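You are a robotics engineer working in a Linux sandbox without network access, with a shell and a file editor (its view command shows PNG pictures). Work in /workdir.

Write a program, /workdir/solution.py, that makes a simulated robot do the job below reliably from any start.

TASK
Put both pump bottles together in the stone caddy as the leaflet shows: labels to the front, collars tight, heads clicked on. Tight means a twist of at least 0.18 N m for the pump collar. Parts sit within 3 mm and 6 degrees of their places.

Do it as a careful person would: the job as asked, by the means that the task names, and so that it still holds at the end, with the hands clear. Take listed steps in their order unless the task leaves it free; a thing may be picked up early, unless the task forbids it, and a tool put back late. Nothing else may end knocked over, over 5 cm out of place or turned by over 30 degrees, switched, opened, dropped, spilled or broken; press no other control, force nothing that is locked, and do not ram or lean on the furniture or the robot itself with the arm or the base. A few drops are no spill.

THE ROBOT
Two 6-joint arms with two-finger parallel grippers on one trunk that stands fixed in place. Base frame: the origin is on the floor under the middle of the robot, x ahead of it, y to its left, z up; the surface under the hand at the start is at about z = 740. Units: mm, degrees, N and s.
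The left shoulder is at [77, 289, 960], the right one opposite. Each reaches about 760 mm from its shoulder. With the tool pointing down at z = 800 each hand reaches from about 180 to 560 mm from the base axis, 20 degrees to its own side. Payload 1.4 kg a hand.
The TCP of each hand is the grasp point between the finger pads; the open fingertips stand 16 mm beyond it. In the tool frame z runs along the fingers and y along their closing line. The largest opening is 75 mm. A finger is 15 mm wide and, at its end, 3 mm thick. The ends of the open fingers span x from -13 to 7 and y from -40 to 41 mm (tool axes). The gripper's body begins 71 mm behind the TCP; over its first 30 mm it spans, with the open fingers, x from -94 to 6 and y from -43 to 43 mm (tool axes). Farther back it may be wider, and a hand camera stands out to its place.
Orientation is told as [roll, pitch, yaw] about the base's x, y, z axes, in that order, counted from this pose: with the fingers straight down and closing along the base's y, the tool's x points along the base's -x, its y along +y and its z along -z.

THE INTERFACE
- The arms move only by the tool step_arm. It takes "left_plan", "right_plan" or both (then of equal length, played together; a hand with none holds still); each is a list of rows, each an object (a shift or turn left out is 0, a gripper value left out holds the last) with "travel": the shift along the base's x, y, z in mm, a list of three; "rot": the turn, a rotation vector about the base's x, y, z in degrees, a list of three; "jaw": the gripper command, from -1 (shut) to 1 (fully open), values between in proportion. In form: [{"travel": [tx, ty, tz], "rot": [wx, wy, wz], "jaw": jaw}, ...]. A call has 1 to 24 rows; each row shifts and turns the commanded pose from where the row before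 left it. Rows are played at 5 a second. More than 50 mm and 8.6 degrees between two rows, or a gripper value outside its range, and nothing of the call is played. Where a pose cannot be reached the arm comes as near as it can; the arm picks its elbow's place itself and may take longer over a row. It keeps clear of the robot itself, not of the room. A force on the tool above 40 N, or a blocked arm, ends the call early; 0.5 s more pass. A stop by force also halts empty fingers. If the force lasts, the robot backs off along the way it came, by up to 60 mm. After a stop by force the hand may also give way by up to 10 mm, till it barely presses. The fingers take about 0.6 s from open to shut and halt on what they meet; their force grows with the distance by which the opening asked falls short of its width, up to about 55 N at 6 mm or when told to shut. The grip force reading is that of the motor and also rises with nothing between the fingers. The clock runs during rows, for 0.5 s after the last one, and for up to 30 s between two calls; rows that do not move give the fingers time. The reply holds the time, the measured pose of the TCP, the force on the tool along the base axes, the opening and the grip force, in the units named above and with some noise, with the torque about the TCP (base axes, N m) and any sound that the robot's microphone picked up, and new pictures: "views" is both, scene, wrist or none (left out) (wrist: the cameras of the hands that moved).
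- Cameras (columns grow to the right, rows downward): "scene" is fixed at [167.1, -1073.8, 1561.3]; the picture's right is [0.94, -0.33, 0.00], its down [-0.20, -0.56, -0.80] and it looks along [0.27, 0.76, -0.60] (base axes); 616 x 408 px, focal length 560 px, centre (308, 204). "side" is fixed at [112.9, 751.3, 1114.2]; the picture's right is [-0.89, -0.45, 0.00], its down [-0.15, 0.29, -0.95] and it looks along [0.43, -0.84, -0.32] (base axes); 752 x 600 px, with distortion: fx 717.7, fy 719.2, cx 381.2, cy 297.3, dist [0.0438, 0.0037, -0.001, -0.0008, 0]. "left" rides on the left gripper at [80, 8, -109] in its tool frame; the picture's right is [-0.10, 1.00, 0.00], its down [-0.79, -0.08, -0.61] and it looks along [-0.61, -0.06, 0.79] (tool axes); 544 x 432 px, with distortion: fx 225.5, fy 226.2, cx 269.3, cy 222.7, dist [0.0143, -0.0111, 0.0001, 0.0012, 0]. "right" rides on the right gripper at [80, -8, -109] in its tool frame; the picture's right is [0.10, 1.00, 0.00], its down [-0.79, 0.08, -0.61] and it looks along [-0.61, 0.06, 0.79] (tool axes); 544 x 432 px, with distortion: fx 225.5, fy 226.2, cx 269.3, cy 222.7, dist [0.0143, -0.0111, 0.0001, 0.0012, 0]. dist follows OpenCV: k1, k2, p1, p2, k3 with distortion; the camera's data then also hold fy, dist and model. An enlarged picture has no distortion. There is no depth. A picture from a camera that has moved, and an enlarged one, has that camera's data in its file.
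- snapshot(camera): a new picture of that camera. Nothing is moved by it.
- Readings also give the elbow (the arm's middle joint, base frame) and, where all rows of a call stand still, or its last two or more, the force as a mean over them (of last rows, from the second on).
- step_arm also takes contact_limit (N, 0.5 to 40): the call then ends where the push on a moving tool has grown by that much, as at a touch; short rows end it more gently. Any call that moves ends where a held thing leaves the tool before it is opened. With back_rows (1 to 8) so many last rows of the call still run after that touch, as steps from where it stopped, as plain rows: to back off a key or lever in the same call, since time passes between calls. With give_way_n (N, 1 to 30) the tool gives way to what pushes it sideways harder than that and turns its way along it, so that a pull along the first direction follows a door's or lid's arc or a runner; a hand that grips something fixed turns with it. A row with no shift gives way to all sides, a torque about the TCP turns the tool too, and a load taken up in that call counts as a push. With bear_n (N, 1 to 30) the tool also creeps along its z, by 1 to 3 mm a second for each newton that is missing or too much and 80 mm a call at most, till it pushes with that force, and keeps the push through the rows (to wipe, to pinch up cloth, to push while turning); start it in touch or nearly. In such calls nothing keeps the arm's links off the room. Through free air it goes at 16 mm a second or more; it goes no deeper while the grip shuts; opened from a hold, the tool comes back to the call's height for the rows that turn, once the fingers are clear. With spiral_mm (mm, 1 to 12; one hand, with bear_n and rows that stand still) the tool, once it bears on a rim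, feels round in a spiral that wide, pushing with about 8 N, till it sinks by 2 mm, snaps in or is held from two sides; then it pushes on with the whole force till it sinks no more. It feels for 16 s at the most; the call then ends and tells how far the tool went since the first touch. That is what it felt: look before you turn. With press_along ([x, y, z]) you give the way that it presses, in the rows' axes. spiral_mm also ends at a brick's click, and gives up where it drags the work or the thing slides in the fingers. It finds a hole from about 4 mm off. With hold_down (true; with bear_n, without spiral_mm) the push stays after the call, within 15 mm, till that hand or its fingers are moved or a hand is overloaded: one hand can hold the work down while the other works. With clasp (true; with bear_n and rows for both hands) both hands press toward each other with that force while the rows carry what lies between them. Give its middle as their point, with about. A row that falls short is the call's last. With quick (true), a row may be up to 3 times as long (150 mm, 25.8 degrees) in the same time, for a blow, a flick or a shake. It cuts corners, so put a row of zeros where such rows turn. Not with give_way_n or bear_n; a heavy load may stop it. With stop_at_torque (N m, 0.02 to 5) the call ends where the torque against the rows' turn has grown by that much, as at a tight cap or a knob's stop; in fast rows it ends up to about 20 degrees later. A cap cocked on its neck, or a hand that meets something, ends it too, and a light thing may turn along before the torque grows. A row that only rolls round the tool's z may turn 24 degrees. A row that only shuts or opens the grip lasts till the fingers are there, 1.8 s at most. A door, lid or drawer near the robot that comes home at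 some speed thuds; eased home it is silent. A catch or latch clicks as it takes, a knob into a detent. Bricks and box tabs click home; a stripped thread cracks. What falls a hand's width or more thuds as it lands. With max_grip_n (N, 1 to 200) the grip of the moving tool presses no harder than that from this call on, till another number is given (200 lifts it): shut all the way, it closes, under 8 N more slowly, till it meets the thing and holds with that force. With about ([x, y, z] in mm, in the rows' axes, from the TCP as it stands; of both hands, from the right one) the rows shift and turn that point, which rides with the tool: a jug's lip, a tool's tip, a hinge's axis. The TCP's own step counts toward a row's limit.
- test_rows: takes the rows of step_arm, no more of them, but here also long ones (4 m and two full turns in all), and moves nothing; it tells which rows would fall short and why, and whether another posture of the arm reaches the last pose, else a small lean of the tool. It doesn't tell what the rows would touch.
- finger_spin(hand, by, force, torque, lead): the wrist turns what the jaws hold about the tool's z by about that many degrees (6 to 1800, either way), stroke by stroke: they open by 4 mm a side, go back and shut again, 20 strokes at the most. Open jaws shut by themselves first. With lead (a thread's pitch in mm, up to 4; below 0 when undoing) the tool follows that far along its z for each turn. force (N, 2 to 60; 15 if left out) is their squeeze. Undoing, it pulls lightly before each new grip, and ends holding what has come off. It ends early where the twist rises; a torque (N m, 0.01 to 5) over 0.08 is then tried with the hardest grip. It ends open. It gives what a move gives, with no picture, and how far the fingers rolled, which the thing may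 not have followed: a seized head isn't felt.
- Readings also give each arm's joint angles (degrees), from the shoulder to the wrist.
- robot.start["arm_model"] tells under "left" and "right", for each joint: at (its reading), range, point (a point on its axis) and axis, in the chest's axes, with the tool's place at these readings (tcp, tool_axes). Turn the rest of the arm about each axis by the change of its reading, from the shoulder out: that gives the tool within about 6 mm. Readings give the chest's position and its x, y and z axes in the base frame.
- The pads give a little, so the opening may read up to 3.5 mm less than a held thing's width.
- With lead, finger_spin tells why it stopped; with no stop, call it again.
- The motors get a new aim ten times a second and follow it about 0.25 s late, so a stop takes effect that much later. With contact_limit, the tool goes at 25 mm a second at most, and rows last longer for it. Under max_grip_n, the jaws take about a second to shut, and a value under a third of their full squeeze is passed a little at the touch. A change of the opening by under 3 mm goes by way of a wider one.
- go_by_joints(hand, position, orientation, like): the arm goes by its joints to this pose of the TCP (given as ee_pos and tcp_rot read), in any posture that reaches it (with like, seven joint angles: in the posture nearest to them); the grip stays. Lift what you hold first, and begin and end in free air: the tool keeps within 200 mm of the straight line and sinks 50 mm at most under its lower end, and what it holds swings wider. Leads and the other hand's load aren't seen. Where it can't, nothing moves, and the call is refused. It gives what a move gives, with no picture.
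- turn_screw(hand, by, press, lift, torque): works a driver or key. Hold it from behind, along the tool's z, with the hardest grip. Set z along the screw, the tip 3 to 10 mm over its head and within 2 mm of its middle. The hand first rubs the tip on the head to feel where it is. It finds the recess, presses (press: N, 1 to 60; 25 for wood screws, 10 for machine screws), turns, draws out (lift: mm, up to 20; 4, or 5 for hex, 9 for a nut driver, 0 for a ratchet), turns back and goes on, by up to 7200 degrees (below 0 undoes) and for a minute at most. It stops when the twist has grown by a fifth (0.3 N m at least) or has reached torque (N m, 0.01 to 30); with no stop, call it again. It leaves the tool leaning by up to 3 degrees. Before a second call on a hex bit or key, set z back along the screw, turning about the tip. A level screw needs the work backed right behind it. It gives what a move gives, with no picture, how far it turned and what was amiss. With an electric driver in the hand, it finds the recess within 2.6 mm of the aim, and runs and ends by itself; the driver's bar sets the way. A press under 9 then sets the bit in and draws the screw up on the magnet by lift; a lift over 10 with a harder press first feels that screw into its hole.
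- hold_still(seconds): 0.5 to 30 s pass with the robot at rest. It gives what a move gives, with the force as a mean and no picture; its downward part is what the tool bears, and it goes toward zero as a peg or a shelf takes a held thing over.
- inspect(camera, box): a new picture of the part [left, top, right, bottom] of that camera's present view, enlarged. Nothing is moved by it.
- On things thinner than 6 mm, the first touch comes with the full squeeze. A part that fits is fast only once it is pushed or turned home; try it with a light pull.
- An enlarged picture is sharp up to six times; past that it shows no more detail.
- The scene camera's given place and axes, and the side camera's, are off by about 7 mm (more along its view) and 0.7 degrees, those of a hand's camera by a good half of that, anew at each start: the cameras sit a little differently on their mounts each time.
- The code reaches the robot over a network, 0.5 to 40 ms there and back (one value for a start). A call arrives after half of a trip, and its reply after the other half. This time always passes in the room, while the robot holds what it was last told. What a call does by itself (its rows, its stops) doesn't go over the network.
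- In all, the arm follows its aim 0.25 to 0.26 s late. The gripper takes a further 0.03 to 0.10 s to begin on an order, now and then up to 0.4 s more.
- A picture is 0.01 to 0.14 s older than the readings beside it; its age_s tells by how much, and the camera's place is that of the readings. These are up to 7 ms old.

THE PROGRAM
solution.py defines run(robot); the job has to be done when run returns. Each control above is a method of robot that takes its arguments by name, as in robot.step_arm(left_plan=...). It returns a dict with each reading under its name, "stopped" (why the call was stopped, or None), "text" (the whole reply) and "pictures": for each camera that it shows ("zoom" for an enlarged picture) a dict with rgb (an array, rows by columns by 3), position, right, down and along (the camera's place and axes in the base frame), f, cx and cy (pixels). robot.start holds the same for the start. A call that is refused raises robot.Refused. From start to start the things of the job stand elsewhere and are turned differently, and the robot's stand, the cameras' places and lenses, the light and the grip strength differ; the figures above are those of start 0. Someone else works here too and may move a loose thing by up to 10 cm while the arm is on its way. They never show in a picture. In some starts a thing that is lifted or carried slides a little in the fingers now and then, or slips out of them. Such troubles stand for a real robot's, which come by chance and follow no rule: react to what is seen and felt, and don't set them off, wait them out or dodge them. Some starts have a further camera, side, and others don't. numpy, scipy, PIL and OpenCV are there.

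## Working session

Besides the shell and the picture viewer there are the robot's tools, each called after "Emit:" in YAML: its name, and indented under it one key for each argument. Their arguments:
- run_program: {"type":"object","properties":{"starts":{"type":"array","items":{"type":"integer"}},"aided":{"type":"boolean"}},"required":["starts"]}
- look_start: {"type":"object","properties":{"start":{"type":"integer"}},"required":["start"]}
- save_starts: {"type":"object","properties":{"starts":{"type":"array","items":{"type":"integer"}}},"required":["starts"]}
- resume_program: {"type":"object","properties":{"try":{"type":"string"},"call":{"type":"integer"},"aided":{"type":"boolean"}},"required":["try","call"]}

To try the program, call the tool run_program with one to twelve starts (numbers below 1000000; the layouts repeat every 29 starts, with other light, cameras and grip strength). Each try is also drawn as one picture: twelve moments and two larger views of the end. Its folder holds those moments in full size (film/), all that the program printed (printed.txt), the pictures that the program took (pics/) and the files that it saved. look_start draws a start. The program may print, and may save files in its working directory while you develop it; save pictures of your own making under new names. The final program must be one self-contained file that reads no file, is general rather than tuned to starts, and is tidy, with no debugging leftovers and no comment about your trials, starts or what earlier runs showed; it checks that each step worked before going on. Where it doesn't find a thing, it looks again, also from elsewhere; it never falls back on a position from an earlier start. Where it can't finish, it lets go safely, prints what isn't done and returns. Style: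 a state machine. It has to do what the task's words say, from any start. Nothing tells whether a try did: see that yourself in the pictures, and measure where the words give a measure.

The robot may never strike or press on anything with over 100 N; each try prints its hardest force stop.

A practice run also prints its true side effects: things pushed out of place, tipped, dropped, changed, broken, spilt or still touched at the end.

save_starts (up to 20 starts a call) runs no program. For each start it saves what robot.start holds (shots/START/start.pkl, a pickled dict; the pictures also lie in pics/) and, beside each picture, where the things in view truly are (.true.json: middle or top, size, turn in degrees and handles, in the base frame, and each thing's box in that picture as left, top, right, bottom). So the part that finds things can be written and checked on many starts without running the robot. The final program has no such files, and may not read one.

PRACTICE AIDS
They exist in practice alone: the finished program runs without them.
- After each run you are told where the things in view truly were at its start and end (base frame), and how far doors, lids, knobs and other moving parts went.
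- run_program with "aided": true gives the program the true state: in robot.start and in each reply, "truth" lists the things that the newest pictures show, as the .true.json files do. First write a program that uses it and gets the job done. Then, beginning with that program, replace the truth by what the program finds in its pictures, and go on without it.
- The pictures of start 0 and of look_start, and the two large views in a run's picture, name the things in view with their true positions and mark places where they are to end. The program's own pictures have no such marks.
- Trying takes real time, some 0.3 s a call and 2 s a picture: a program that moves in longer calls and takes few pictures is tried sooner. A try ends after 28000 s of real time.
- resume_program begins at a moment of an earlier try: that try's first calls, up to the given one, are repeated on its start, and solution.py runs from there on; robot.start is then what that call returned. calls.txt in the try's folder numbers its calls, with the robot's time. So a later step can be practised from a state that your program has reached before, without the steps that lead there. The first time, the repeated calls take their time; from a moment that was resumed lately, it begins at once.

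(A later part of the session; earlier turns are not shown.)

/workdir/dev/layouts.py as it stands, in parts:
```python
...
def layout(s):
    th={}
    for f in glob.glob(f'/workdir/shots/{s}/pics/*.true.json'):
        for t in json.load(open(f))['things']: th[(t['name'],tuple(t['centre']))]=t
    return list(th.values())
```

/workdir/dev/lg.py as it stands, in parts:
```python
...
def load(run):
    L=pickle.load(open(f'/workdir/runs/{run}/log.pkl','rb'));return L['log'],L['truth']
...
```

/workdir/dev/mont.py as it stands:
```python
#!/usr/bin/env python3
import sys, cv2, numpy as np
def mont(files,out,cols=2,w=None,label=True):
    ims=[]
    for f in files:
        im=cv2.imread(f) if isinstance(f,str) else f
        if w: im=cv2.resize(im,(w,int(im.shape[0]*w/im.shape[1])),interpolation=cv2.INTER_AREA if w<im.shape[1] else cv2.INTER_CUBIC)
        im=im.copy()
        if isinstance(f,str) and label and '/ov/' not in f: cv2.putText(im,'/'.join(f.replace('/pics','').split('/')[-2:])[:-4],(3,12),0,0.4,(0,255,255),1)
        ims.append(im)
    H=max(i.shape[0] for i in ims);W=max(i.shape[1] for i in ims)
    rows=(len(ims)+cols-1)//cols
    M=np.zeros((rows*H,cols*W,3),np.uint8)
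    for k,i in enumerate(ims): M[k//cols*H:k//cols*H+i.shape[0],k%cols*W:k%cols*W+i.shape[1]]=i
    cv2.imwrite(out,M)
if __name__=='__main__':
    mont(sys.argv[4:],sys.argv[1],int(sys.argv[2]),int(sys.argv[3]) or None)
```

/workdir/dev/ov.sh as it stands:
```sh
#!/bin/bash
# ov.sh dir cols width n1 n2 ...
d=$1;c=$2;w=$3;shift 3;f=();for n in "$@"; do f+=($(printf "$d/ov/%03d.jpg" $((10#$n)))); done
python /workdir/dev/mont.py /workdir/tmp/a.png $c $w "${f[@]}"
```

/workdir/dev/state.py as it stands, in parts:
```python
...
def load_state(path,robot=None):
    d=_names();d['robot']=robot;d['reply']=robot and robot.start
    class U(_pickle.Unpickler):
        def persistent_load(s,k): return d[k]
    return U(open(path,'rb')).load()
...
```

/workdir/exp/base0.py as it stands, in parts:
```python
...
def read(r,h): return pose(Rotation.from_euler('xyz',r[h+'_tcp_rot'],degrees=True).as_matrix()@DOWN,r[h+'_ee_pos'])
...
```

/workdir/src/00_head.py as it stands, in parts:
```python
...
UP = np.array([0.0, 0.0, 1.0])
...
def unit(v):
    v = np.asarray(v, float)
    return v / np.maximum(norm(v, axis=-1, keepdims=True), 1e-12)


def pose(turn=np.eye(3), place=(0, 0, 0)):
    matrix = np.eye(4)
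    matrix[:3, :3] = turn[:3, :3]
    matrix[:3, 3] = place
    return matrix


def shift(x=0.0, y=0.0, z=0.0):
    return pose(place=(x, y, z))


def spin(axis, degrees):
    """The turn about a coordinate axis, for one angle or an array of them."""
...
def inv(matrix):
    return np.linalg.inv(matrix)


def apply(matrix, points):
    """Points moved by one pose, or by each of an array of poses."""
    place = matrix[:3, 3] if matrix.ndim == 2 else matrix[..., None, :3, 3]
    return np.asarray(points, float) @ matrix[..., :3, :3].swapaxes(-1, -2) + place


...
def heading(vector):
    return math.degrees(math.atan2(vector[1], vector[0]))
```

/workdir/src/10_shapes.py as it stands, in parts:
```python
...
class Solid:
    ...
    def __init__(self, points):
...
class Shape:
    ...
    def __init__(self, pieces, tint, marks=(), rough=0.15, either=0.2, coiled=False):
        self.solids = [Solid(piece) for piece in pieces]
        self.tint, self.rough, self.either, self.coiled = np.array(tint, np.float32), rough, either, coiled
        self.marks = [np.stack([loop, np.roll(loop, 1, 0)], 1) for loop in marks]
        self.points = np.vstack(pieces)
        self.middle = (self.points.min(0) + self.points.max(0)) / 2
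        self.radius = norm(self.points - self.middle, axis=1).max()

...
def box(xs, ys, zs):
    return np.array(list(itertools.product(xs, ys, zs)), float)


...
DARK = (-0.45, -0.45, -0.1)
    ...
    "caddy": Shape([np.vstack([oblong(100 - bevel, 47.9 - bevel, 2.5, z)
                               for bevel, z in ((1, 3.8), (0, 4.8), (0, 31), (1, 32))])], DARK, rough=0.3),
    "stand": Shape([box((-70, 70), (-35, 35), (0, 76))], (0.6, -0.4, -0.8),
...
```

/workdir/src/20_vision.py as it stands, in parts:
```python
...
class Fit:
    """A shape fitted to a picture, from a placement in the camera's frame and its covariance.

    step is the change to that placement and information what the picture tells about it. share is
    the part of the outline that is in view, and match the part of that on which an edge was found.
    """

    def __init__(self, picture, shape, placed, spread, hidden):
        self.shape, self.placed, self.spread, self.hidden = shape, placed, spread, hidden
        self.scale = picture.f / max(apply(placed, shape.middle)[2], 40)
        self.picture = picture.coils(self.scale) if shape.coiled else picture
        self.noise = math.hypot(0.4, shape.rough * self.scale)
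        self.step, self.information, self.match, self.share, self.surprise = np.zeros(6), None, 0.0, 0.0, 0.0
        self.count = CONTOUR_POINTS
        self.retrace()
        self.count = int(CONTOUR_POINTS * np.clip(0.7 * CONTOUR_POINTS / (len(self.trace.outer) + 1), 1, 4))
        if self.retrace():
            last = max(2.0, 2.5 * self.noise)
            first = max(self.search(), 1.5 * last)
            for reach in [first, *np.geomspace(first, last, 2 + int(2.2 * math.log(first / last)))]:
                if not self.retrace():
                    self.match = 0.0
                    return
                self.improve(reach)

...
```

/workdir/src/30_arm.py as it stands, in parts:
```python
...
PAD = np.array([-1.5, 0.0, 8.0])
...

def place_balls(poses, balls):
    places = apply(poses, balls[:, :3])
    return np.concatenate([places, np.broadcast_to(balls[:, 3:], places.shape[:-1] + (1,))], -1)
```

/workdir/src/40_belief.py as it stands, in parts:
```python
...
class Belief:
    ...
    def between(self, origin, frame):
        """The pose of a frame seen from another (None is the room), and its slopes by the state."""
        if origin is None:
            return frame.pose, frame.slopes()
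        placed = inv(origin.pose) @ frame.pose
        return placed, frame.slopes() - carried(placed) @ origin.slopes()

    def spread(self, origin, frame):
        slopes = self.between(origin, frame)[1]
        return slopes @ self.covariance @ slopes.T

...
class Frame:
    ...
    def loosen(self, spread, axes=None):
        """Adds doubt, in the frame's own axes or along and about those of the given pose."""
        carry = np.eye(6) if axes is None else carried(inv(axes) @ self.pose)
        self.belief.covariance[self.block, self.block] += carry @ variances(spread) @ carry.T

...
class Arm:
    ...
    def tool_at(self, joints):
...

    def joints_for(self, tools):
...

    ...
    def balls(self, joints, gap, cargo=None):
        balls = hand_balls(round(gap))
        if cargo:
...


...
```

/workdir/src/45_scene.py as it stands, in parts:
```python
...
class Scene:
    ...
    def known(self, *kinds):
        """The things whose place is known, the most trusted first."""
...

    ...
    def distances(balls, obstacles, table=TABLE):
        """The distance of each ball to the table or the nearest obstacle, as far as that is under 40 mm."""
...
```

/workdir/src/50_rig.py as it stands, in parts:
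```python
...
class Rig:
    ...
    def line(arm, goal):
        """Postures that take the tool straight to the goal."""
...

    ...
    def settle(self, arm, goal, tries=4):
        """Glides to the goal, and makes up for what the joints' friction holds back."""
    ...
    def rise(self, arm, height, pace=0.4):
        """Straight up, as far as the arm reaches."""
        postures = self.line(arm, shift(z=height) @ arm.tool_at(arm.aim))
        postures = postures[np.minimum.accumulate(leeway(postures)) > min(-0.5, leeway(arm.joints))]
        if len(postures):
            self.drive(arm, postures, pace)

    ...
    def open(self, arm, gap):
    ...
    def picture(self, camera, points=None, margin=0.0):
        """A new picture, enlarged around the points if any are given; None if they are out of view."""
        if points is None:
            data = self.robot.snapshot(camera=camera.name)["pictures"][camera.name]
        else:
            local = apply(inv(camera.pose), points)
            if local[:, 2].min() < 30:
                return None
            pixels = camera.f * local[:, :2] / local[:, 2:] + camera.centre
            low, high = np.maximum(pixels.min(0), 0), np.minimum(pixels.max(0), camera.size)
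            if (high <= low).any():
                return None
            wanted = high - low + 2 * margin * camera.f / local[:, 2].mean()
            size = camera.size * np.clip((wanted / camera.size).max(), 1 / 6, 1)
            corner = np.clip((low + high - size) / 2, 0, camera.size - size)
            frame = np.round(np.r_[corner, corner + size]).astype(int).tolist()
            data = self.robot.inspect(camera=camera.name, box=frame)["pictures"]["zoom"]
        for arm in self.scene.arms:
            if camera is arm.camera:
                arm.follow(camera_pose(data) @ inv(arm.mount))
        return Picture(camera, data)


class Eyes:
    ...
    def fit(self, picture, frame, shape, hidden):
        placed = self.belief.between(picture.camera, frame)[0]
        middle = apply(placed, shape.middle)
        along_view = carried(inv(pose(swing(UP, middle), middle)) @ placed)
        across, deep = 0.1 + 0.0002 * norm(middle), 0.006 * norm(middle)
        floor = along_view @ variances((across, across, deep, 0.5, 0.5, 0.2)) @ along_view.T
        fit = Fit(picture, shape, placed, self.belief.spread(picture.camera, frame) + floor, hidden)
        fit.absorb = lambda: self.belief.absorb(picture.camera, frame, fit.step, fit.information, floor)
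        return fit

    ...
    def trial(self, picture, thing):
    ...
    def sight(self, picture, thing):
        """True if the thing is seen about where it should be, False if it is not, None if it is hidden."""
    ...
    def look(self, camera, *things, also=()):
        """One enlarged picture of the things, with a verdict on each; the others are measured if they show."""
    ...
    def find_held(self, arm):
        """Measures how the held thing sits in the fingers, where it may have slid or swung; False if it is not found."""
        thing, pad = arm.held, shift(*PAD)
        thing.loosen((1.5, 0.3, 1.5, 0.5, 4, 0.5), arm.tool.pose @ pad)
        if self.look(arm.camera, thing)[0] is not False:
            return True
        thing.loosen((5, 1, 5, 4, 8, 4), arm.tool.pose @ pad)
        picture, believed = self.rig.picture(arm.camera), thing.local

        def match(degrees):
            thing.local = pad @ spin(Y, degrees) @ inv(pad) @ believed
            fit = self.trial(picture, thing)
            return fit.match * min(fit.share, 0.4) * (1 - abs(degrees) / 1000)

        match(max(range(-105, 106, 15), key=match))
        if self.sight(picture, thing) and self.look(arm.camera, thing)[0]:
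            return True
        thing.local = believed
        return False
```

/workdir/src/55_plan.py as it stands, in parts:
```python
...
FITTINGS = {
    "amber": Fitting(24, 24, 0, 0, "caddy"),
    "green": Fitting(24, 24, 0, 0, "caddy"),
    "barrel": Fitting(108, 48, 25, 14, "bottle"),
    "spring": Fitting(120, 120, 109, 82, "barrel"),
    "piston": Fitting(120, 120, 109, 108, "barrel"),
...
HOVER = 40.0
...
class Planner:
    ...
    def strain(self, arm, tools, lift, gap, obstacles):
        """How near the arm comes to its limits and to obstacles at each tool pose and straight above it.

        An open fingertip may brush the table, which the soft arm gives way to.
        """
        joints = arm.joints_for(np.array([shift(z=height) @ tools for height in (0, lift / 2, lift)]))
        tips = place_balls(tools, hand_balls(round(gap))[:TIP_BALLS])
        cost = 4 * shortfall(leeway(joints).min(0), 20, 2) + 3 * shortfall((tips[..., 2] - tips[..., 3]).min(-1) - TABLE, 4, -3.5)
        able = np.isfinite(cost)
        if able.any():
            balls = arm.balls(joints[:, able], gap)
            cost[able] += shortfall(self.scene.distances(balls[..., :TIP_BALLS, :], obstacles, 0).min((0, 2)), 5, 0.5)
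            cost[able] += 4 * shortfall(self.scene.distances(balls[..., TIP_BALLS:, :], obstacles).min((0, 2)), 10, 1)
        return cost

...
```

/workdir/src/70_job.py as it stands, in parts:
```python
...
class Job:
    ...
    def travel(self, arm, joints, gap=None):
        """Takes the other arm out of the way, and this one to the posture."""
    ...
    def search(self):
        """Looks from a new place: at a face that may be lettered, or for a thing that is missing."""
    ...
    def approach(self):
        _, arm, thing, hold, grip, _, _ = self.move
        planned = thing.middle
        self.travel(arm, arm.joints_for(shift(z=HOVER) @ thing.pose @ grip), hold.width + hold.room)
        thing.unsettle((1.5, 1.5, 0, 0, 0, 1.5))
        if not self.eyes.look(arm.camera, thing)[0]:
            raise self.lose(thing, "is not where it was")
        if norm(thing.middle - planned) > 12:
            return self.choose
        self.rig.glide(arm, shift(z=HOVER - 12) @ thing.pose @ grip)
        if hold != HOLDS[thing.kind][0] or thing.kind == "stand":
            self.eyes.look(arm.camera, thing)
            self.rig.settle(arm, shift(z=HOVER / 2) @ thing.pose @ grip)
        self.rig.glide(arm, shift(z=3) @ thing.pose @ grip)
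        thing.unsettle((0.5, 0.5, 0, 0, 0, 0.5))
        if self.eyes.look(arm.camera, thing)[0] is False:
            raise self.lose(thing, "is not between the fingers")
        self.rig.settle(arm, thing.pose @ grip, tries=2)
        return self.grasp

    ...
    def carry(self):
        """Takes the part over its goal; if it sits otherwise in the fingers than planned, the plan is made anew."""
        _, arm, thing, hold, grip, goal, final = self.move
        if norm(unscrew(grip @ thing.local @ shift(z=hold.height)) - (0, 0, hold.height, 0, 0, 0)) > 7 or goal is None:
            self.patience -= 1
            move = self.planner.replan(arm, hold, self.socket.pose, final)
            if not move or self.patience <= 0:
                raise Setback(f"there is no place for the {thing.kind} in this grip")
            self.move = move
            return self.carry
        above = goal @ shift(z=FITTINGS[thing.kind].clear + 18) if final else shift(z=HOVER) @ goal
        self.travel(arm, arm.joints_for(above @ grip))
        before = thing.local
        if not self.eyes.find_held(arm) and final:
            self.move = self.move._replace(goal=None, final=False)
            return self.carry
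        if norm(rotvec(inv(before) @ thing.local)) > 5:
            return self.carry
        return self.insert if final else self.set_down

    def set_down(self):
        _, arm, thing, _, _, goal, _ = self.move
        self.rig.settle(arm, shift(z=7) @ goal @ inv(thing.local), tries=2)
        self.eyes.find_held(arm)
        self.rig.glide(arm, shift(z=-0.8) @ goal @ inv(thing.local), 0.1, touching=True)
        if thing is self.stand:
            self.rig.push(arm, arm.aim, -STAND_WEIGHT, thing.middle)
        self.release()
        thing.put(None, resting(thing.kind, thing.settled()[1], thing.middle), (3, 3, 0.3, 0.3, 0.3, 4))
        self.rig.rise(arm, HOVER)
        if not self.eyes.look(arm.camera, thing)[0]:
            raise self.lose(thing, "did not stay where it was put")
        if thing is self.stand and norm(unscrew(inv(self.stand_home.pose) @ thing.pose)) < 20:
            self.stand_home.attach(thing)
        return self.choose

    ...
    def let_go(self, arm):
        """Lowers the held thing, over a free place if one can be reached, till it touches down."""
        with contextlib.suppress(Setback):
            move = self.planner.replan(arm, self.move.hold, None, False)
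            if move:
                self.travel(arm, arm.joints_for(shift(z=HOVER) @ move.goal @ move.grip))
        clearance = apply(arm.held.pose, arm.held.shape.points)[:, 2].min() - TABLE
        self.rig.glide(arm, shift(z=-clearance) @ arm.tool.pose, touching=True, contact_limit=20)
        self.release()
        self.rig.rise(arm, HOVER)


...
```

View /workdir/tmp/a.png

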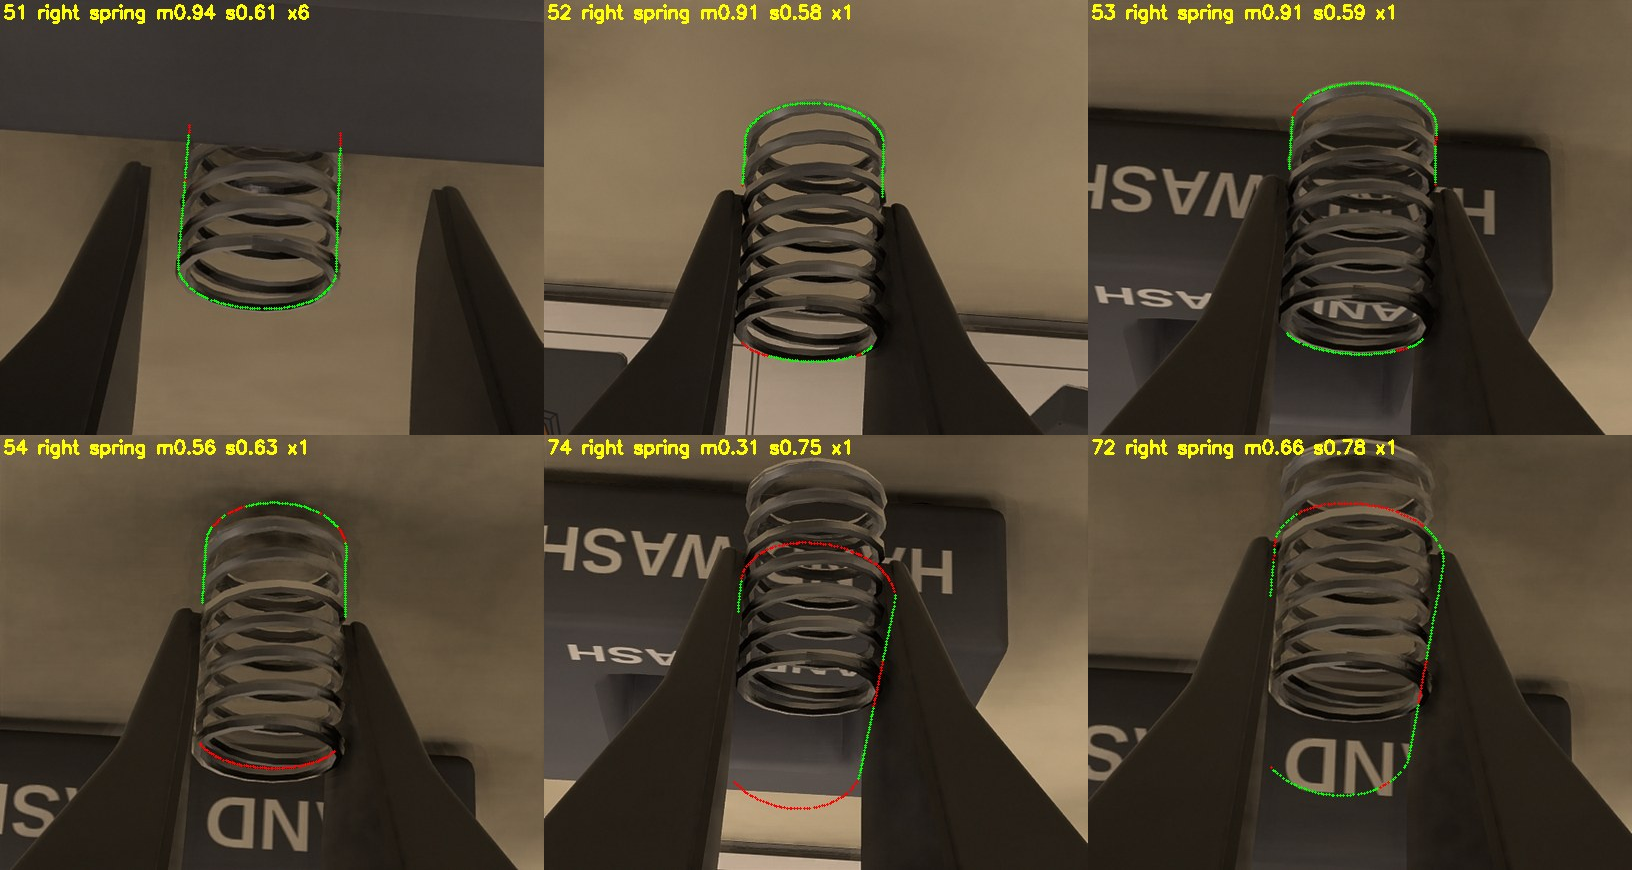

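```bash
cd /workdir && dev/R 023_start9 160 164 | grep -v blob; echo; dev/L 023_start7 'MOVE|SETB' | cut -c1-150| head -8; dev/R 023_start7 108 117 | grep -v blob
```

```text
[160 t106 c32] fit 142 side amber m0.84 s0.67 x0 step [-2.8 2.2 -1. -0. -0. 0. ] scale 3.7
[160 t106 c32] amber at [515. -86. 801.7] tilt 0.2 yaw -93.1 TRUE d=[-2. -1. -0.3] tilt 0 yaw -92.0
[160 t106 c32] SEAT amber [ 0. -0. 1.8 -0.3 -0.2 0.6] tilt 0.34 False
[160 t106 c32] == choose
[160 t106 c33] MOVE green green left hold 0 cost 0.48 final True lean 54.0 from [553. 156. 794.] to [ 508. -190.] pick [ -8. 32. 110. -13. 29. 23.]
[160 t106 c33] == approach
[161 t110 c33] right 11 rows [-274. -249. 104.1] -> [ 237. -330.6 1001.1] F [-0.9 -0.5 -2.4] T [-0.03, -0.06, 0.03] gap 45.7 0.0 
[162 t113 c33] left 11 rows [ 320.2 -166.8 -109.1] -> [551. 164.1 890.9] F [-4.3 0.2 1.4] T [0.04, -0.02, 0.05] gap 47.7 0.0 
[163 t113 c33] fit 143 left green m0.49 s0.80 x5 step [ 4.6 -6.7 1.9 0.2 0.1 0.3] scale 3.0
[163 t113 c33] SETBACK approach the green is not where it was
[163 t113 c33] == recover
[164 t114 c33] left 1 rows [0 0 0] -> [551.1 164.2 891. ] F [-2.5 0.6 0.5] T [0.01, -0.01, 0.02] gap 47.7 0.0 

[62 t30 c23] MOVE piston green right hold 0 cost 2.58 final False lean 48.0 from [ 724. -224. 764.] to [453. 169.] pick [ 6. 71. 51. 8. -4. -3.]
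[80 t55 c25] MOVE stand green right hold 0 cost 13.13 final False lean 30.0 from [ 621. -368. 778.] to [ 373. -251.] pick [-8. 54. 65. 29. -5. -7.]
[106 t82 c27] MOVE barrel green right hold 1 cost 7.04 final False lean -78.0 from [ 711. -347. 752.] to [ 483. -573.] pick [ -5. 74. 43. 31. -5. -89.
[116 t91 c27] SETBACK approach the barrel is not between the fingers
[127 t94 c30] MOVE barrel green right hold 1 cost 5.65 final False lean 120.0 from [ 691. -344. 752.] to [ 443. -487.] pick [-6. 70. 52. 17. 18. 57.]
[151 t120 c31] MOVE stand green right hold 0 cost 0.24 final False lean 24.0 from [ 373. -250. 778.] to [ 619. -366.] pick [ 10. 8. 136. 10. 3. 9.]
[175 t144 c33] MOVE green green right hold 0 cost 1.64 final False lean 66.0 from [604. 48. 794.] to [373. -71.] pick [ 22. 62. 61. 1. -49. -30.]
[194 t164 c34] MOVE green green right hold 0 cost 0.1 final True lean 30.0 from [375. -71. 794.] to [ 513. -120.] pick [ 29. 31. 95. 53. -31. -96.]
[108 t86 c27] fit 61 right barrel m0.95 s0.92 x4 step [ 1.8 3. 0.8 -0.1 1.3 0.3] scale 3.7
[108 t86 c27] barrel at [ 710.8 -346.6 751.8] tilt 84.0 yaw -8.9 TRUE d=[-2.2 -2.6 0.8] tilt 84 yaw -10.0
[109 t87 c27] right 2 rows [ 2.1 -0.5 -10.5] -> [ 708.6 -385.7 802.9] F [ 8.3 -0.3 -1.7] T [-0.04, 0.01, -0.02] gap 42.4 0.0 
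[110 t87 c27] fit 62 right barrel m0.81 s0.90 x17 step [-1.8 1. 1.7 0.7 0.1 0.8] scale 4.5
[110 t87 c27] barrel at [ 709.4 -345.6 751.8] tilt 83.9 yaw -8.8 TRUE d=[-3.6 -1.6 0.8] tilt 84 yaw -10.0
[111 t88 c27] right 2 rows [-2.6 -1. -8.7] -> [ 708.5 -387.5 799.1] F [ 5.6 -1.4 6.1] T [0.06, 0.23, 0.0] gap 42.4 0.1 
[112 t89 c27] right 1 rows [-1.3 0.1 -2.2] -> [ 708.1 -388. 798.8] F [ 4.4 -0.2 5.4] T [0.05, 0.26, 0.0] gap 41.9 0.0 
[113 t90 c27] right 1 rows [-1.1 0.3 -2.1] -> [ 707.8 -388.6 798.3] F [-6.3 1.2 4.3] T [-0.04, 0.07, -0.02] gap 42.0 0.2 
[114 t90 c27] right 1 rows [-1. 0.6 -1.9] -> [ 707.7 -388.7 797.8] F [-5.9 -0.7 5.8] T [0.04, 0.16, 0.02] gap 42.4 0.1 
[115 t91 c27] right 3 rows [ -0.9 0.7 -18.6] -> [ 711.8 -393.3 794.3] F [-7.6 0.3 17. ] T [0.11, 0.46, -0.02] gap 42.0 0.0 
[116 t91 c27] fit 63 right barrel m0.26 s0.83 x0 step [-0.4 0.1 0.2 -0. -0.2 0.1] scale 4.5
[116 t91 c27] SETBACK approach the barrel is not between the fingers
[116 t91 c27] == recover
[117 t92 c27] right 1 rows [0 0 0] -> [ 713.1 -396.8 794.1] F [-4.9 -0.6 13.7] T [0.08, 0.37, -0.03] gap 42.0 0.1 
```

```bash
cd /workdir && cp runs/023_start9/ov/143.jpg runs/023_start7/ov/999.jpg; dev/ov.sh runs/023_start7 2 544 999 61 62 63; ls runs/023_start7/pics | sed -n '95,135p' | grep png | tr '\n' ' '; sed -n '105,122p' runs/023_start7/calls.txt | cut -c1-150
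```

```text
051_left.png 052_zoom.png 053_zoom.png 054_zoom.png 055_zoom.png 056_zoom.png 060_right.png 061_zoom.png 062_zoom.png 063_zoom.png 065_right.png 066_zoom.png 069_zoom.png 072_zoom.png 077_zoom.png 081_zoom.png 083_zoom.png 088_zoom.png 091_zoom.png 093_zoom.png 105 81.7 s step_arm
106 81.7 s inspect
107 86.1 s step_arm
108 86.1 s inspect
109 87.0 s step_arm
110 87.1 s inspect
111 88.0 s step_arm
112 88.8 s step_arm
113 89.5 s step_arm
114 90.2 s step_arm
115 91.4 s step_arm
116 91.4 s inspect
117 92.2 s step_arm
118 93.5 s step_arm
119 93.5 s snapshot
120 93.6 s inspect
121 93.7 s inspect
122 94.2 s inspect
```

View /workdir/tmp/a.png

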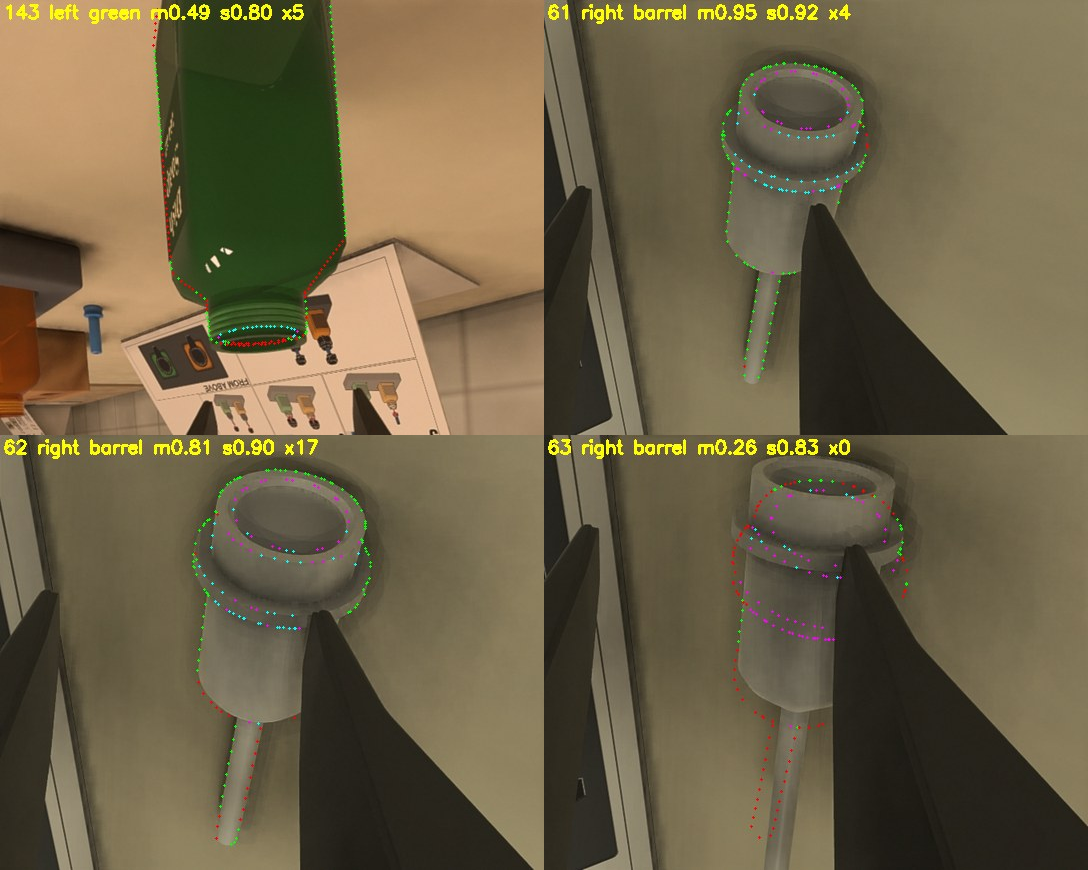

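```bash
cd /workdir && dev/R 023_start7 117 134 | grep -v blob | cut -c1-170; dev/L 023_start7 KNOWN | head -1 | cut -c1-100; cat > tmp/t10.py <<'EOF'
from dev.lib import *
import json,glob
for s in (7,9,1,3):
    for f in glob.glob(f'shots/{s}/pics/*scene*.true.json')+glob.glob(f'shots/{s}/*scene*.true.json'):
        d=json.load(open(f))
        d=d if isinstance(d,list) else d.get('things',d)
        for t in d:
            if 'leaf' in t['name'] or 'card' in t['name']: print(s,t)
EOF
python -m tmp.t10; ls shots/7 shots/7/*|head -30
```

```text
[117 t92 c27] right 1 rows [0 0 0] -> [ 713.1 -396.8 794.1] F [-4.9 -0.6 13.7] T [0.08, 0.37, -0.03] gap 42.0 0.1 
[118 t94 c27] right 4 rows [-0.1 -0.3 40. ] -> [ 702.8 -386.4 810.3] F [-5.5 -0.1 0. ] T [-0.03, -0.02, 0.04] gap 42.3 0.0 
[120 t94 c27] fit 64 scene caddy m0.71 s1.00 x2 step [-2.9 0.9 -2. 0.3 0.6 -0.1] scale 2.0
[120 t94 c27] caddy at [ 505.5 -171.2 755.2] tilt 0.3 yaw 79.6 TRUE d=[-3.5 -2.2 -0.8] tilt 0 yaw 80.0
[122 t94 c28] fit 65 scene barrel m0.75 s1.00 x0 step [ 0.4 0.7 -0.5 -0.1 -0. -0. ] scale 2.6
[122 t94 c28] barrel at [ 691.6 -343.3 751.8] tilt 84.0 yaw 25.1 TRUE d=[-1.4 -0.3 0.8] tilt 84 yaw 26.0
[124 t94 c28] fit 66 side barrel m0.90 s0.93 x3 step [-1.4 -0.7 0.4 -0.1 0.2 -0.1] scale 3.5
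[124 t94 c28] barrel at [ 691.6 -343.7 751.6] tilt 83.9 yaw 25.2 TRUE d=[-1.4 -0.7 0.6] tilt 84 yaw 26.0
[127 t94 c28] fit 67 right barrel m0.93 s0.61 x7 step [-2.9 0.1 -2.7 0.3 0.1 -0.4] scale 5.8
[127 t94 c28] barrel at [ 690.9 -344.1 751.6] tilt 83.9 yaw 25.2 TRUE d=[-2.1 -1.1 0.6] tilt 84 yaw 26.0
[127 t94 c28] KNOWN {} lea[ 900 -216]t3 cad[ 505 -171]t3 sta[ 373 -250]t3 amb[532 81]t3 gre[605 47]t3 bar[ 690 -344]t3 col[402 32]t3 hea[365 168]t3 hea[534 175]t3 pis[ 50
[127 t94 c28] == choose
[127 t94 c30] MOVE barrel green right hold 1 cost 5.65 final False lean 120.0 from [ 691. -344. 752.] to [ 443. -487.] pick [-6. 70. 52. 17. 18. 57.]
[127 t94 c30] == approach
[128 t101 c30] right 20 rows [ 1. 9. -5.9] -> [ 703.6 -377. 805.6] F [0.2 0.6 1.4] T [0.0, 0.05, 0.0] gap 42.3 0.1 
[129 t101 c30] fit 68 right barrel m0.97 s0.86 x0 step [-0.7 0.3 1.2 0. 0.1 0. ] scale 3.9
[129 t101 c30] barrel at [ 690.8 -344.8 751.6] tilt 83.9 yaw 25.3 TRUE d=[-2.2 -1.8 0.6] tilt 84 yaw 26.0
[130 t102 c30] right 2 rows [ 0.9 -2.7 -9.7] -> [ 704.4 -378.8 796.4] F [-6.4 0.4 1.4] T [0.01, 0.01, 0.01] gap 42.3 0.0 
[131 t102 c30] fit 69 right barrel m0.82 s0.88 x5 step [-0.5 -0.2 -0. 0.3 -0. 0.1] scale 4.5
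[131 t102 c30] barrel at [ 690.7 -344.7 751.6] tilt 83.9 yaw 25.2 TRUE d=[-2.3 -1.7 0.6] tilt 84 yaw 26.0
[132 t103 c30] right 1 rows [ 0.2 -1.1 -6.9] -> [ 705.3 -379.8 788.6] F [-1.4 0.7 1.3] T [-0.02, 0.02, -0.02] gap 42.3 0.1 
[133 t104 c30] right 1 rows [ 0.3 -0.6 1.2] -> [ 706. -380.3 789.6] F [-9.2 0.5 1.7] T [-0.01, -0.02, 0.02] gap 42.3 0.0 
[134 t104 c30] right 1 rows [ 0.1 -0.4 0.8] -> [ 703.3 -380.7 787.5] F [-6. 1.9 -0.2] T [-0.01, -0.04, -0.02] gap 42.3 0.0 
[62 t30 c22] KNOWN {} lea[ 900 -216]t3 cad[ 507 -173]t3 sta[ 621 -369]t3 amb[534 78]t3 gre[607 44]t3
shots/7/start.pkl

shots/7:
pics
start.pkl

shots/7/pics:
000_left.json
000_left.png
000_left.true.json
000_right.json
000_right.png
000_right.true.json
000_scene.json
000_scene.png
000_scene.true.json
000_side.json
000_side.png
000_side.true.json
```

```bash
cd /workdir && ls runs/023_start7/pics | grep -E '^1(1[5-9]|2[0-8]).*png' | tr '\n' ' '; ls runs/023_start7/st | sort -n | head -20 | tr '\n' ' '; cat dev/top.py; cat dev/fake.py; cat tmp/t6.py
```

```text
119_zoom.png 121_zoom.png 124_zoom.png 62_choose.pkl 68_grasp.pkl 80_choose.pkl 92_grasp.pkl 106_choose.pkl 116_recover.pkl 127_choose.pkl 139_grasp.pkl 151_choose.pkl 161_grasp.pkl 175_choose.pkl 182_grasp.pkl 194_choose.pkl 201_grasp.pkl 207_insert.pkl 229_choose.pkl 236_grasp.pkl 248_choose.pkl 254_grasp.pkl 260_insert.pkl from dev.lib import *
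from dev.fake import KIND
from dev.layouts import layout
from dev.mont import mont
import sys
COL=dict(caddy=(90,90,90),stand=(40,90,150),amber=(0,120,255),green=(0,160,0),barrel=(255,255,255),spring=(255,0,255),piston=(255,80,0),collar=(0,0,0),head=(0,0,160))
def top(n,k=.5):
    im=np.full((int(700*k),int(1100*k),3),(170,200,215),np.uint8)
    px=lambda p:np.c_[(430-p[:,1])*k,(930-p[:,0])*k].astype(np.int32)
    for s in HANDS:
        for r in(500,600,700): cv2.circle(im,tuple(px(SHOULDER[s][None])[0].tolist()),int(r*k),(140,160,170),1)
    for t in layout(n):
        kd=KIND[t['name']]
        if kd=='leaflet': cv2.polylines(im,[px(apply(shift(*t['centre'])@spin(Z,t['yaw']),[[-210,-96,0],[210,-96,0],[210,96,0],[-210,96,0]]))],1,(255,255,255));continue
        for so in SHAPES[kd].solids: cv2.fillConvexPoly(im,cv2.convexHull(px(apply(true_pose(kd,t),so.points))),COL[kd])
    cv2.putText(im,str(n),(3,18),0,.6,(0,0,0),2);return im
if __name__=='__main__': mont([top(int(n)) for n in sys.argv[1:]],'tmp/a.png',3)
"""Offline robot that serves the mosaics of runs/021_*"""
import pickle,cv2,numpy as np
STARTS=[30,31,33,35,36,37,40,41,42,44,45,47]
KIND={'stone caddy':'caddy','hand wash bottle':'amber','dish soap bottle':'green','pump barrel':'barrel','pump spring':'spring','pump piston':'piston','pump collar':'collar','pump head':'head','pump stand':'stand','leaflet':'leaflet'}
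class Fake:
    def __init__(s,n):
        s.dir=f'/workdir/runs/021_start{n}/';d=pickle.load(open(s.dir+'views.pkl','rb'));s.start,s.views,s.truth=d['start'],d['views'],d['truth'];s.n=0
    def go(s,tag):
        s.name,s.wide,s.reply=s.views[tag];s.M=None;s.tag=tag;s.reply['stopped']=None
    def step_arm(s,**k): return s.reply
    def snapshot(s,camera): s.n+=1;return {'pictures':{camera:s.wide}}
    def inspect(s,camera,box):
        s.n+=1
        if s.M is None: s.M=cv2.imread(s.dir+s.tag+'.jpg')[...,::-1]
        w=s.wide;H,W=w['rgb'].shape[:2];l,t,r,b=box;k=W/(r-l)
        im=cv2.resize(s.M[6*t:6*b,6*l:6*r],None,fx=k/6,fy=k/6,interpolation=cv2.INTER_AREA)
        return {'pictures':{'zoom':dict(w,rgb=im,f=w['f']*k,cx=(w['cx']-l)*k,cy=(w['cy']-t)*k,dist=None)}}
from dev.lib import *
from dev.fake import *
import sys,time,os
V='-v' in sys.argv
ims=[]
_g=Finder.guesses
def g(self,picture,wide,tone,blob,*a):
    r=_g(self,picture,wide,tone,blob,*a);p=wide.on_level(np.argwhere(blob).mean(0)[::-1],750)
    if V: print('    blob',tone,p[:2].round(),blob.sum(),[(x.kind,int(x.value)) for x in r])
    if not r:
        im=picture.rgb[...,::-1].copy();cv2.drawContours(im,cv2.findContours(picture.adopt(wide,blob).astype(np.uint8),0,1)[0],-1,(0,0,255),1);cv2.putText(im,f'{n} {tag} {tone}',(5,40),0,1.3,(255,0,0),3);ims.append(cv2.resize(im,(200,150)))
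    return r
Finder.guesses=g
_a=Finder.adopt
def a(self,picture,guess,u):
    r=_a(self,picture,guess,u)
    if V: print('      adopt',guess.kind,r)
    if not r:
        im=picture.rgb[...,::-1].copy();cv2.drawContours(im,cv2.findContours(picture.silhouette(SHAPES[guess.kind],guess.placed).astype(np.uint8),0,1)[0],-1,(0,255,0),2);cv2.putText(im,f'{n} {tag} {guess.kind}',(5,40),0,1.3,(0,0,255),3);ims.append(cv2.resize(im,(200,150)))
    return r
Finder.adopt=a
for n in [int(x) for x in sys.argv[1:] if x.isdigit()] or STARTS:
    f=Fake(n);sc=Scene(f.start);rig=Rig(f,sc);ey=Eyes(rig,sc);fi=Finder(ey);t0=time.process_time();s=''
    for a_ in sc.arms: ey.find_fingers(a_,Picture(a_.camera,f.start['pictures'][a_.name]))
    for tag in f.views:
        if tag=='side' and '-n' in sys.argv: continue
        f.go(tag);rig.play(sc.arms[0],[{}]);c=[c for c in sc.fixed_cameras+[a.camera for a in sc.arms] if c.name==f.name][0]
        if V: print(tag)
        k=f.n;w=rig.picture(c)
        if not c.parent: fi.place_leaflet(w)
        fi.scan(w)
        if c.parent: fi.place_leaflet(w)
        s+=f' {len(sc.known())}/{f.n-k}'
    out=[];E=[]
    for th in sc.known():
        c=[t for t in f.truth if KIND[t['name']]==th.kind]
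        if not c: out.append(f'{th.kind}{th.middle[:2].round()}y{heading(th.pose[:3,0]):.0f}t{th.trust}');continue
        t=min(c,key=lambda t:norm(t['centre']-th.middle));d=norm(t['centre']-th.middle);dy=wrap(heading(th.pose[:3,0])-t['yaw'])*(th.kind in('caddy','amber','green','head','barrel'))
        if d>8 or abs(dy)>5 or th.trust<2 or len(th.fronts)>1: out.append(f'!{th.kind}{th.middle[:2].round()} d{d:.0f} y{dy:.0f} t{th.trust} {th.fronts}')
        else: E.append(d)
    print(n,s,f'{time.process_time()-t0:.0f}s maxerr {max(E,default=0):.1f}',dict(sc.missing()),*out,flush=True)
from dev.mont import mont
if ims: mont(ims[:63],'tmp/a.png',9)
print(len(ims))
```

```bash
cd /workdir && cat dev/layouts.py; cat > dev/ld.py <<'EOF'
from dev.lib import *
import dev.lib as _l, pickle as _pickle
_l._pickle=_pickle
class Spy: pass
_l.Spy=Spy
exec(open('/workdir/dev/state.py').read(),_l.__dict__)
def load(p): return _l.load_state('/workdir/runs/'+p)
EOF
cat > tmp/t10.py <<'EOF'
from dev.ld import *
from dev.layouts import layout
j=load('023_start7/st/116_recover.pkl');a=j.arm
print([t for t in layout(7) if 'leaf' in t['name']])
L=j.finder.leaflet;print(L.pose[:3,3],heading(L.pose[:3,0]))
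b=a.balls(a.joints,a.gap)
for t in j.scene.known():
    d=j.scene.distances(b,[(t.pose,t.blocks)],0);i=d.argmin()
    if d[i]<40: print(t.kind,d[i],i,b[i],apply(inv(a.tool.pose),b[i,:3]))
i=(b[:,2]-b[:,3]).argmin();print(b[i],apply(inv(a.tool.pose),b[i,:3]));print(a.tool.pose,a.joints,a.linkage.offsets)
EOF
python -m tmp.t10
```

```text
import json,glob,numpy as np
def layout(s):
    th={}
    for f in glob.glob(f'/workdir/shots/{s}/pics/*.true.json'):
        for t in json.load(open(f))['things']: th[(t['name'],tuple(t['centre']))]=t
    return list(th.values())
[]
[ 752. -222.  740.] -88.0
leaflet 39.99085273069327 0 [ 731.68 -389.73  785.78    1.55] [ -5.98 -22.36  14.5 ]
[ 693.24 -397.08  761.69    1.58] [ 4.64 22.36 14.5 ]
[[  -0.06   -0.85    0.53  704.73]
 [  -1.      0.07    0.01 -394.16]
 [  -0.04   -0.53   -0.85  786.  ]
 [   0.      0.      0.      1.  ]] [ -5.4   71.89  43.22  29.93  -3.8  -91.29] [ 0.32  0.99 -0.63  2.9   1.02  1.63]
```

```bash
cd /workdir && cat > tmp/s.py <<'EOF'
from dev.sub import *
sub('src/10_shapes.py','''(0, 31), (1, 32))])], DARK, rough=0.3),''','''(0, 31), (1, 32))]),
                    box((-50, 50), (-5, 5), (0, 5))], DARK, rough=0.3),''')
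sub('src/20_vision.py','def __init__(self, picture, shape, placed, spread, hidden):','def __init__(self, picture, shape, placed, spread, hidden, slack=1.0):',
 'first = max(self.search(), 1.5 * last)','first = slack * max(self.search(), 1.5 * last)',
 '''match the part of that on which an edge was found.
''','''match the part of that on which an edge was found.
    With more slack, edges are sought farther off.
''')
sub('src/30_arm.py','''def place_balls(''','''def aloft(tools, height):
    """Tool poses drawn back upwards, as steeply as open fingers can slide off what is between them."""
    closing, raised = tools[..., :3, Y], np.array(tools)
    raised[..., :3, 3] += height * unit(UP - closing * closing[..., 2:])
    return raised


def place_balls(''')
sub('src/50_rig.py','''        """Straight up, as far as the arm reaches."""
        postures = self.line(arm, shift(z=height) @ arm.tool_at(arm.aim))''','''        """Upwards, as far as the arm reaches."""
        postures = self.line(arm, aloft(arm.tool_at(arm.aim), height))''',
'''            if local[:, 2].min() < 30:
                return None
''','''            local = local[local[:, 2] > 30]
            if not len(local):
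                return None
''',
'''        fit = Fit(picture, shape, placed, self.belief.spread(picture.camera, frame) + floor, hidden)
''','''        attempt = functools.partial(Fit, picture, shape, placed, self.belief.spread(picture.camera, frame) + floor, hidden)
        fit = attempt()
        if fit.match < 0.7:
            wider = attempt(slack=2.5)
            fit = wider if wider.match > max(fit.match + 0.1, 0.7) else fit
''')
between('src/50_rig.py','''        thing.loosen((5, 1, 5, 4, 8, 4)''','','''        thing.loosen((5, 1, 5, 4, 8, 4), arm.tool.pose @ pad)
        believed = thing.local
        swung = {degrees: pad @ spin(Y, degrees) @ inv(pad) @ believed for degrees in range(-105, 106, 15)}
        picture = self.rig.picture(arm.camera, np.vstack([apply(arm.tool.pose @ local, thing.shape.points)
                                                          for local in swung.values()]), 10)

        def match(degrees):
            thing.local = swung[degrees]
            fit = self.trial(picture, thing)
            return fit.match * min(fit.share / 0.4, 1) - abs(degrees) / 1000 - 0.1 * bool(degrees)

        if picture and match(max(swung, key=match)) > 0.6 and self.sight(picture, thing):
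            return True
        thing.local = believed
        return False


''')
sub('src/55_plan.py','[shift(z=height) @ tools for height in (0, lift / 2, lift)]','[aloft(tools, height) for height in (0, lift / 2, lift)]',
 'at each tool pose and straight above it','at each tool pose and above it')
sub('src/70_job.py','arm.joints_for(shift(z=HOVER) @ thing.pose @ grip)','arm.joints_for(aloft(thing.pose @ grip, HOVER))',
 'shift(z=HOVER - 12) @ thing.pose @ grip','aloft(thing.pose @ grip, HOVER - 12)',
 'shift(z=HOVER / 2) @ thing.pose @ grip','aloft(thing.pose @ grip, HOVER / 2)',
 'shift(z=3) @ thing.pose @ grip','aloft(thing.pose @ grip, 3)',
 '''        above = goal @ shift(z=FITTINGS[thing.kind].clear + 18) if final else shift(z=HOVER) @ goal
        self.travel(arm, arm.joints_for(above @ grip))''','''        self.travel(arm, arm.joints_for(aloft(goal @ grip, FITTINGS[thing.kind].clear + 18 if final else HOVER)))''',
 '''        self.rig.settle(arm, shift(z=7) @ goal @ inv(thing.local), tries=2)
        self.eyes.find_held(arm)
''','''        self.rig.settle(arm, aloft(goal @ inv(thing.local), 7), tries=2)
        thing.loosen((1, 0.2, 1, 0.3, 2, 0.3), arm.tool.pose @ shift(*PAD))
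        self.eyes.look(arm.camera, thing)
''',
 'arm.joints_for(shift(z=HOVER) @ move.goal @ move.grip)','arm.joints_for(aloft(move.goal @ move.grip, HOVER))')
EOF
python -m tmp.s && dev/L 023_start7 '==|SETB|SEAT|MOVE' | awk '{n=substr($1,2)+0; if (n>=640) print}' | cut -c1-150; dev/R 023_start7 670 700 'rows' | cut -c1-170
```

```text
[642 t747 c57] == grasp
[645 t750 c57] == carry
[647 t753 c57] == insert
[686 t784 c59] == press
[693 t793 c59] == confirm
[697 t795 c59] SEAT head [ -0.4 -0.6 145.2 -2.1 0.3 0.3] tilt 2.16 True
[697 t795 c59] == choose
[697 t795 c60] MOVE head amber left hold 0 cost 1.87 final False lean 42.0 from [534. 175. 752.] to [402. 4.] pick [-13. 45. 104. -7. 8. 12.]
[697 t795 c60] == approach
[704 t802 c60] == grasp
[707 t805 c60] == carry
[709 t807 c60] == set_down
[715 t812 c60] == choose
[715 t812 c60] MOVE head amber right hold 0 cost 0.28 final True lean 12.0 from [393. 9. 752.] to [ 496. -222.] pick [ 43. 52. 77. 50. -14. -99.]
[715 t812 c60] == approach
[723 t825 c60] == grasp
[726 t827 c60] == carry
[729 t835 c61] == insert
[741 t843 c61] == press
[748 t851 c61] == confirm
[752 t852 c61] SEAT head [ 0. 0. 144.9 -0.4 0. 0.5] tilt 0.42 True
[752 t852 c61] == choose
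[752 t852 c61] == review
[757 t855 c62] == finish
[670 t769 c58] left 1 rows [ 0.3 -0.4 -0.3] -> [ 519.6 -110. 921. ] F [-1.2 1.8 -1.2] T [0.0, -0.03, 0.06] gap 32.6 59.6 
[671 t772 c58] left 12 rows [-0. -0.2 -6. ] -> [ 520.8 -112. 918.6] F [ 3.5 -4.2 2.7] T [-0.02, 0.02, 0.0] gap 32.6 60.2 
[672 t773 c58] left 2 rows [0. 0.1 9.4] -> [ 519.7 -110. 924.5] F [ 0.6 0.9 -3.1] T [-0.06, -0.04, 0.06] gap 32.6 59.4 
[676 t774 c58] left 1 rows [ 0.6 0.4 -2.2] -> [ 519.8 -109.8 922. ] F [-4.5 5.4 -1.6] T [-0.01, -0.02, 0.04] gap 32.6 60.3 
[677 t777 c58] left 12 rows [ 0.2 -0. -6.2] -> [ 520.8 -111.9 919. ] F [ 3.9 -3.6 1.7] T [0.0, 0.03, -0.01] gap 32.6 60.2 
[678 t778 c58] left 2 rows [0. 0.1 9. ] -> [ 520.4 -109. 924.9] F [-5.2 5.4 -1.3] T [-0.04, -0.07, 0.05] gap 32.6 59.7 
[682 t779 c59] left 1 rows [ 0.2 0.2 -3.3] -> [ 520.1 -108.9 922.6] F [ 0.7 -2.2 0.3] T [0.02, 0.02, 0.02] gap 32.6 60.1 
[683 t780 c59] left 1 rows [ 0.2 -0.1 -0.3] -> [ 520.1 -108.8 922.5] F [ 0.9 -0.7 0.3] T [0.03, 0.01, 0.01] gap 32.6 60.0 
[684 t780 c59] left 1 rows [ 0.2 -0.1 -0.3] -> [ 520.4 -109.7 923.1] F [-6.9 7.3 -1.7] T [-0.03, -0.03, 0.01] gap 32.6 59.9 
[685 t781 c59] left 1 rows [ 0. 0.2 -0.5] -> [ 520.4 -109.8 923.4] F [-2.5 1.6 0.5] T [-0.04, 0.02, 0.01] gap 32.6 60.2 
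[686 t784 c59] left 12 rows [ 0. 0.2 -6.7] -> [ 523.7 -112.2 918.4] F [ 3.2 -2. 1.7] T [0.01, 0.01, 0.0] gap 32.6 60.3 
[687 t785 c59] left 1 rows [0. 0. 2.9] -> [ 522. -110.5 919.1] F [-4.9 5.2 -1.9] T [-0.05, -0.09, 0.03] gap 32.6 60.4 
[688 t786 c59] left 5 rows [ -5.8 4.7 -10.4] -> [ 521.4 -110.3 916.3] F [ 2.4 -2.5 3.9] T [0.0, 0.0, 0.0] gap 32.6 59.5 
[689 t788 c59] left 4 rows [ -4.5 3.7 -10.7] -> [ 521.1 -110.3 912.7] F [-4.5 5.7 4.7] T [-0.04, -0.13, 0.0] gap 32.6 60.1 
[690 t789 c59] left 4 rows [ -4.7 3.8 -11.2] -> [ 522.6 -110.4 910.6] F [ 1.7 -1.3 11. ] T [-0.01, 0.04, -0.03] gap 32.6 60.0 
[691 t790 c59] left 4 rows [-5. 4.1 -9.6] -> [ 521.4 -110. 904.6] F [-4.7 3.5 11.6] T [-0.14, -0.06, -0.07] gap 32.6 59.9 | heard: snap
[692 t792 c59] left 7 rows [ 19.9 -16.4 27.8] -> [ 525.1 -110.6 909.4] F [ 1.9 -2.4 4. ] T [0.02, 0.02, 0.03] gap 32.6 59.5 
[693 t793 c59] left 1 rows [0 0 0] -> [ 522.4 -109.1 905.7] F [-0.7 -1.3 -0.1] T [-0.01, -0.04, 0.04] gap 46.7 0.0 
[694 t795 c59] left 4 rows [ 0.3 0.5 40. ] -> [ 521. -109.4 941.5] F [-2.9 2.1 -2. ] T [-0.05, -0.04, -0.02] gap 46.7 0.2 
[698 t798 c60] left 12 rows [ 22.2 283.9 -150.1] -> [543.1 177.3 793.4] F [ 4.4 -0.7 -0.8] T [0.04, 0.08, 0.08] gap 47.7 0.1 
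[700 t799 c60] left 2 rows [ 1.9 -0.1 -11.3] -> [545.3 176.8 783.4] F [-2.4 0.7 0.8] T [0.02, 0.03, 0.02] gap 47.7 0.0 
```

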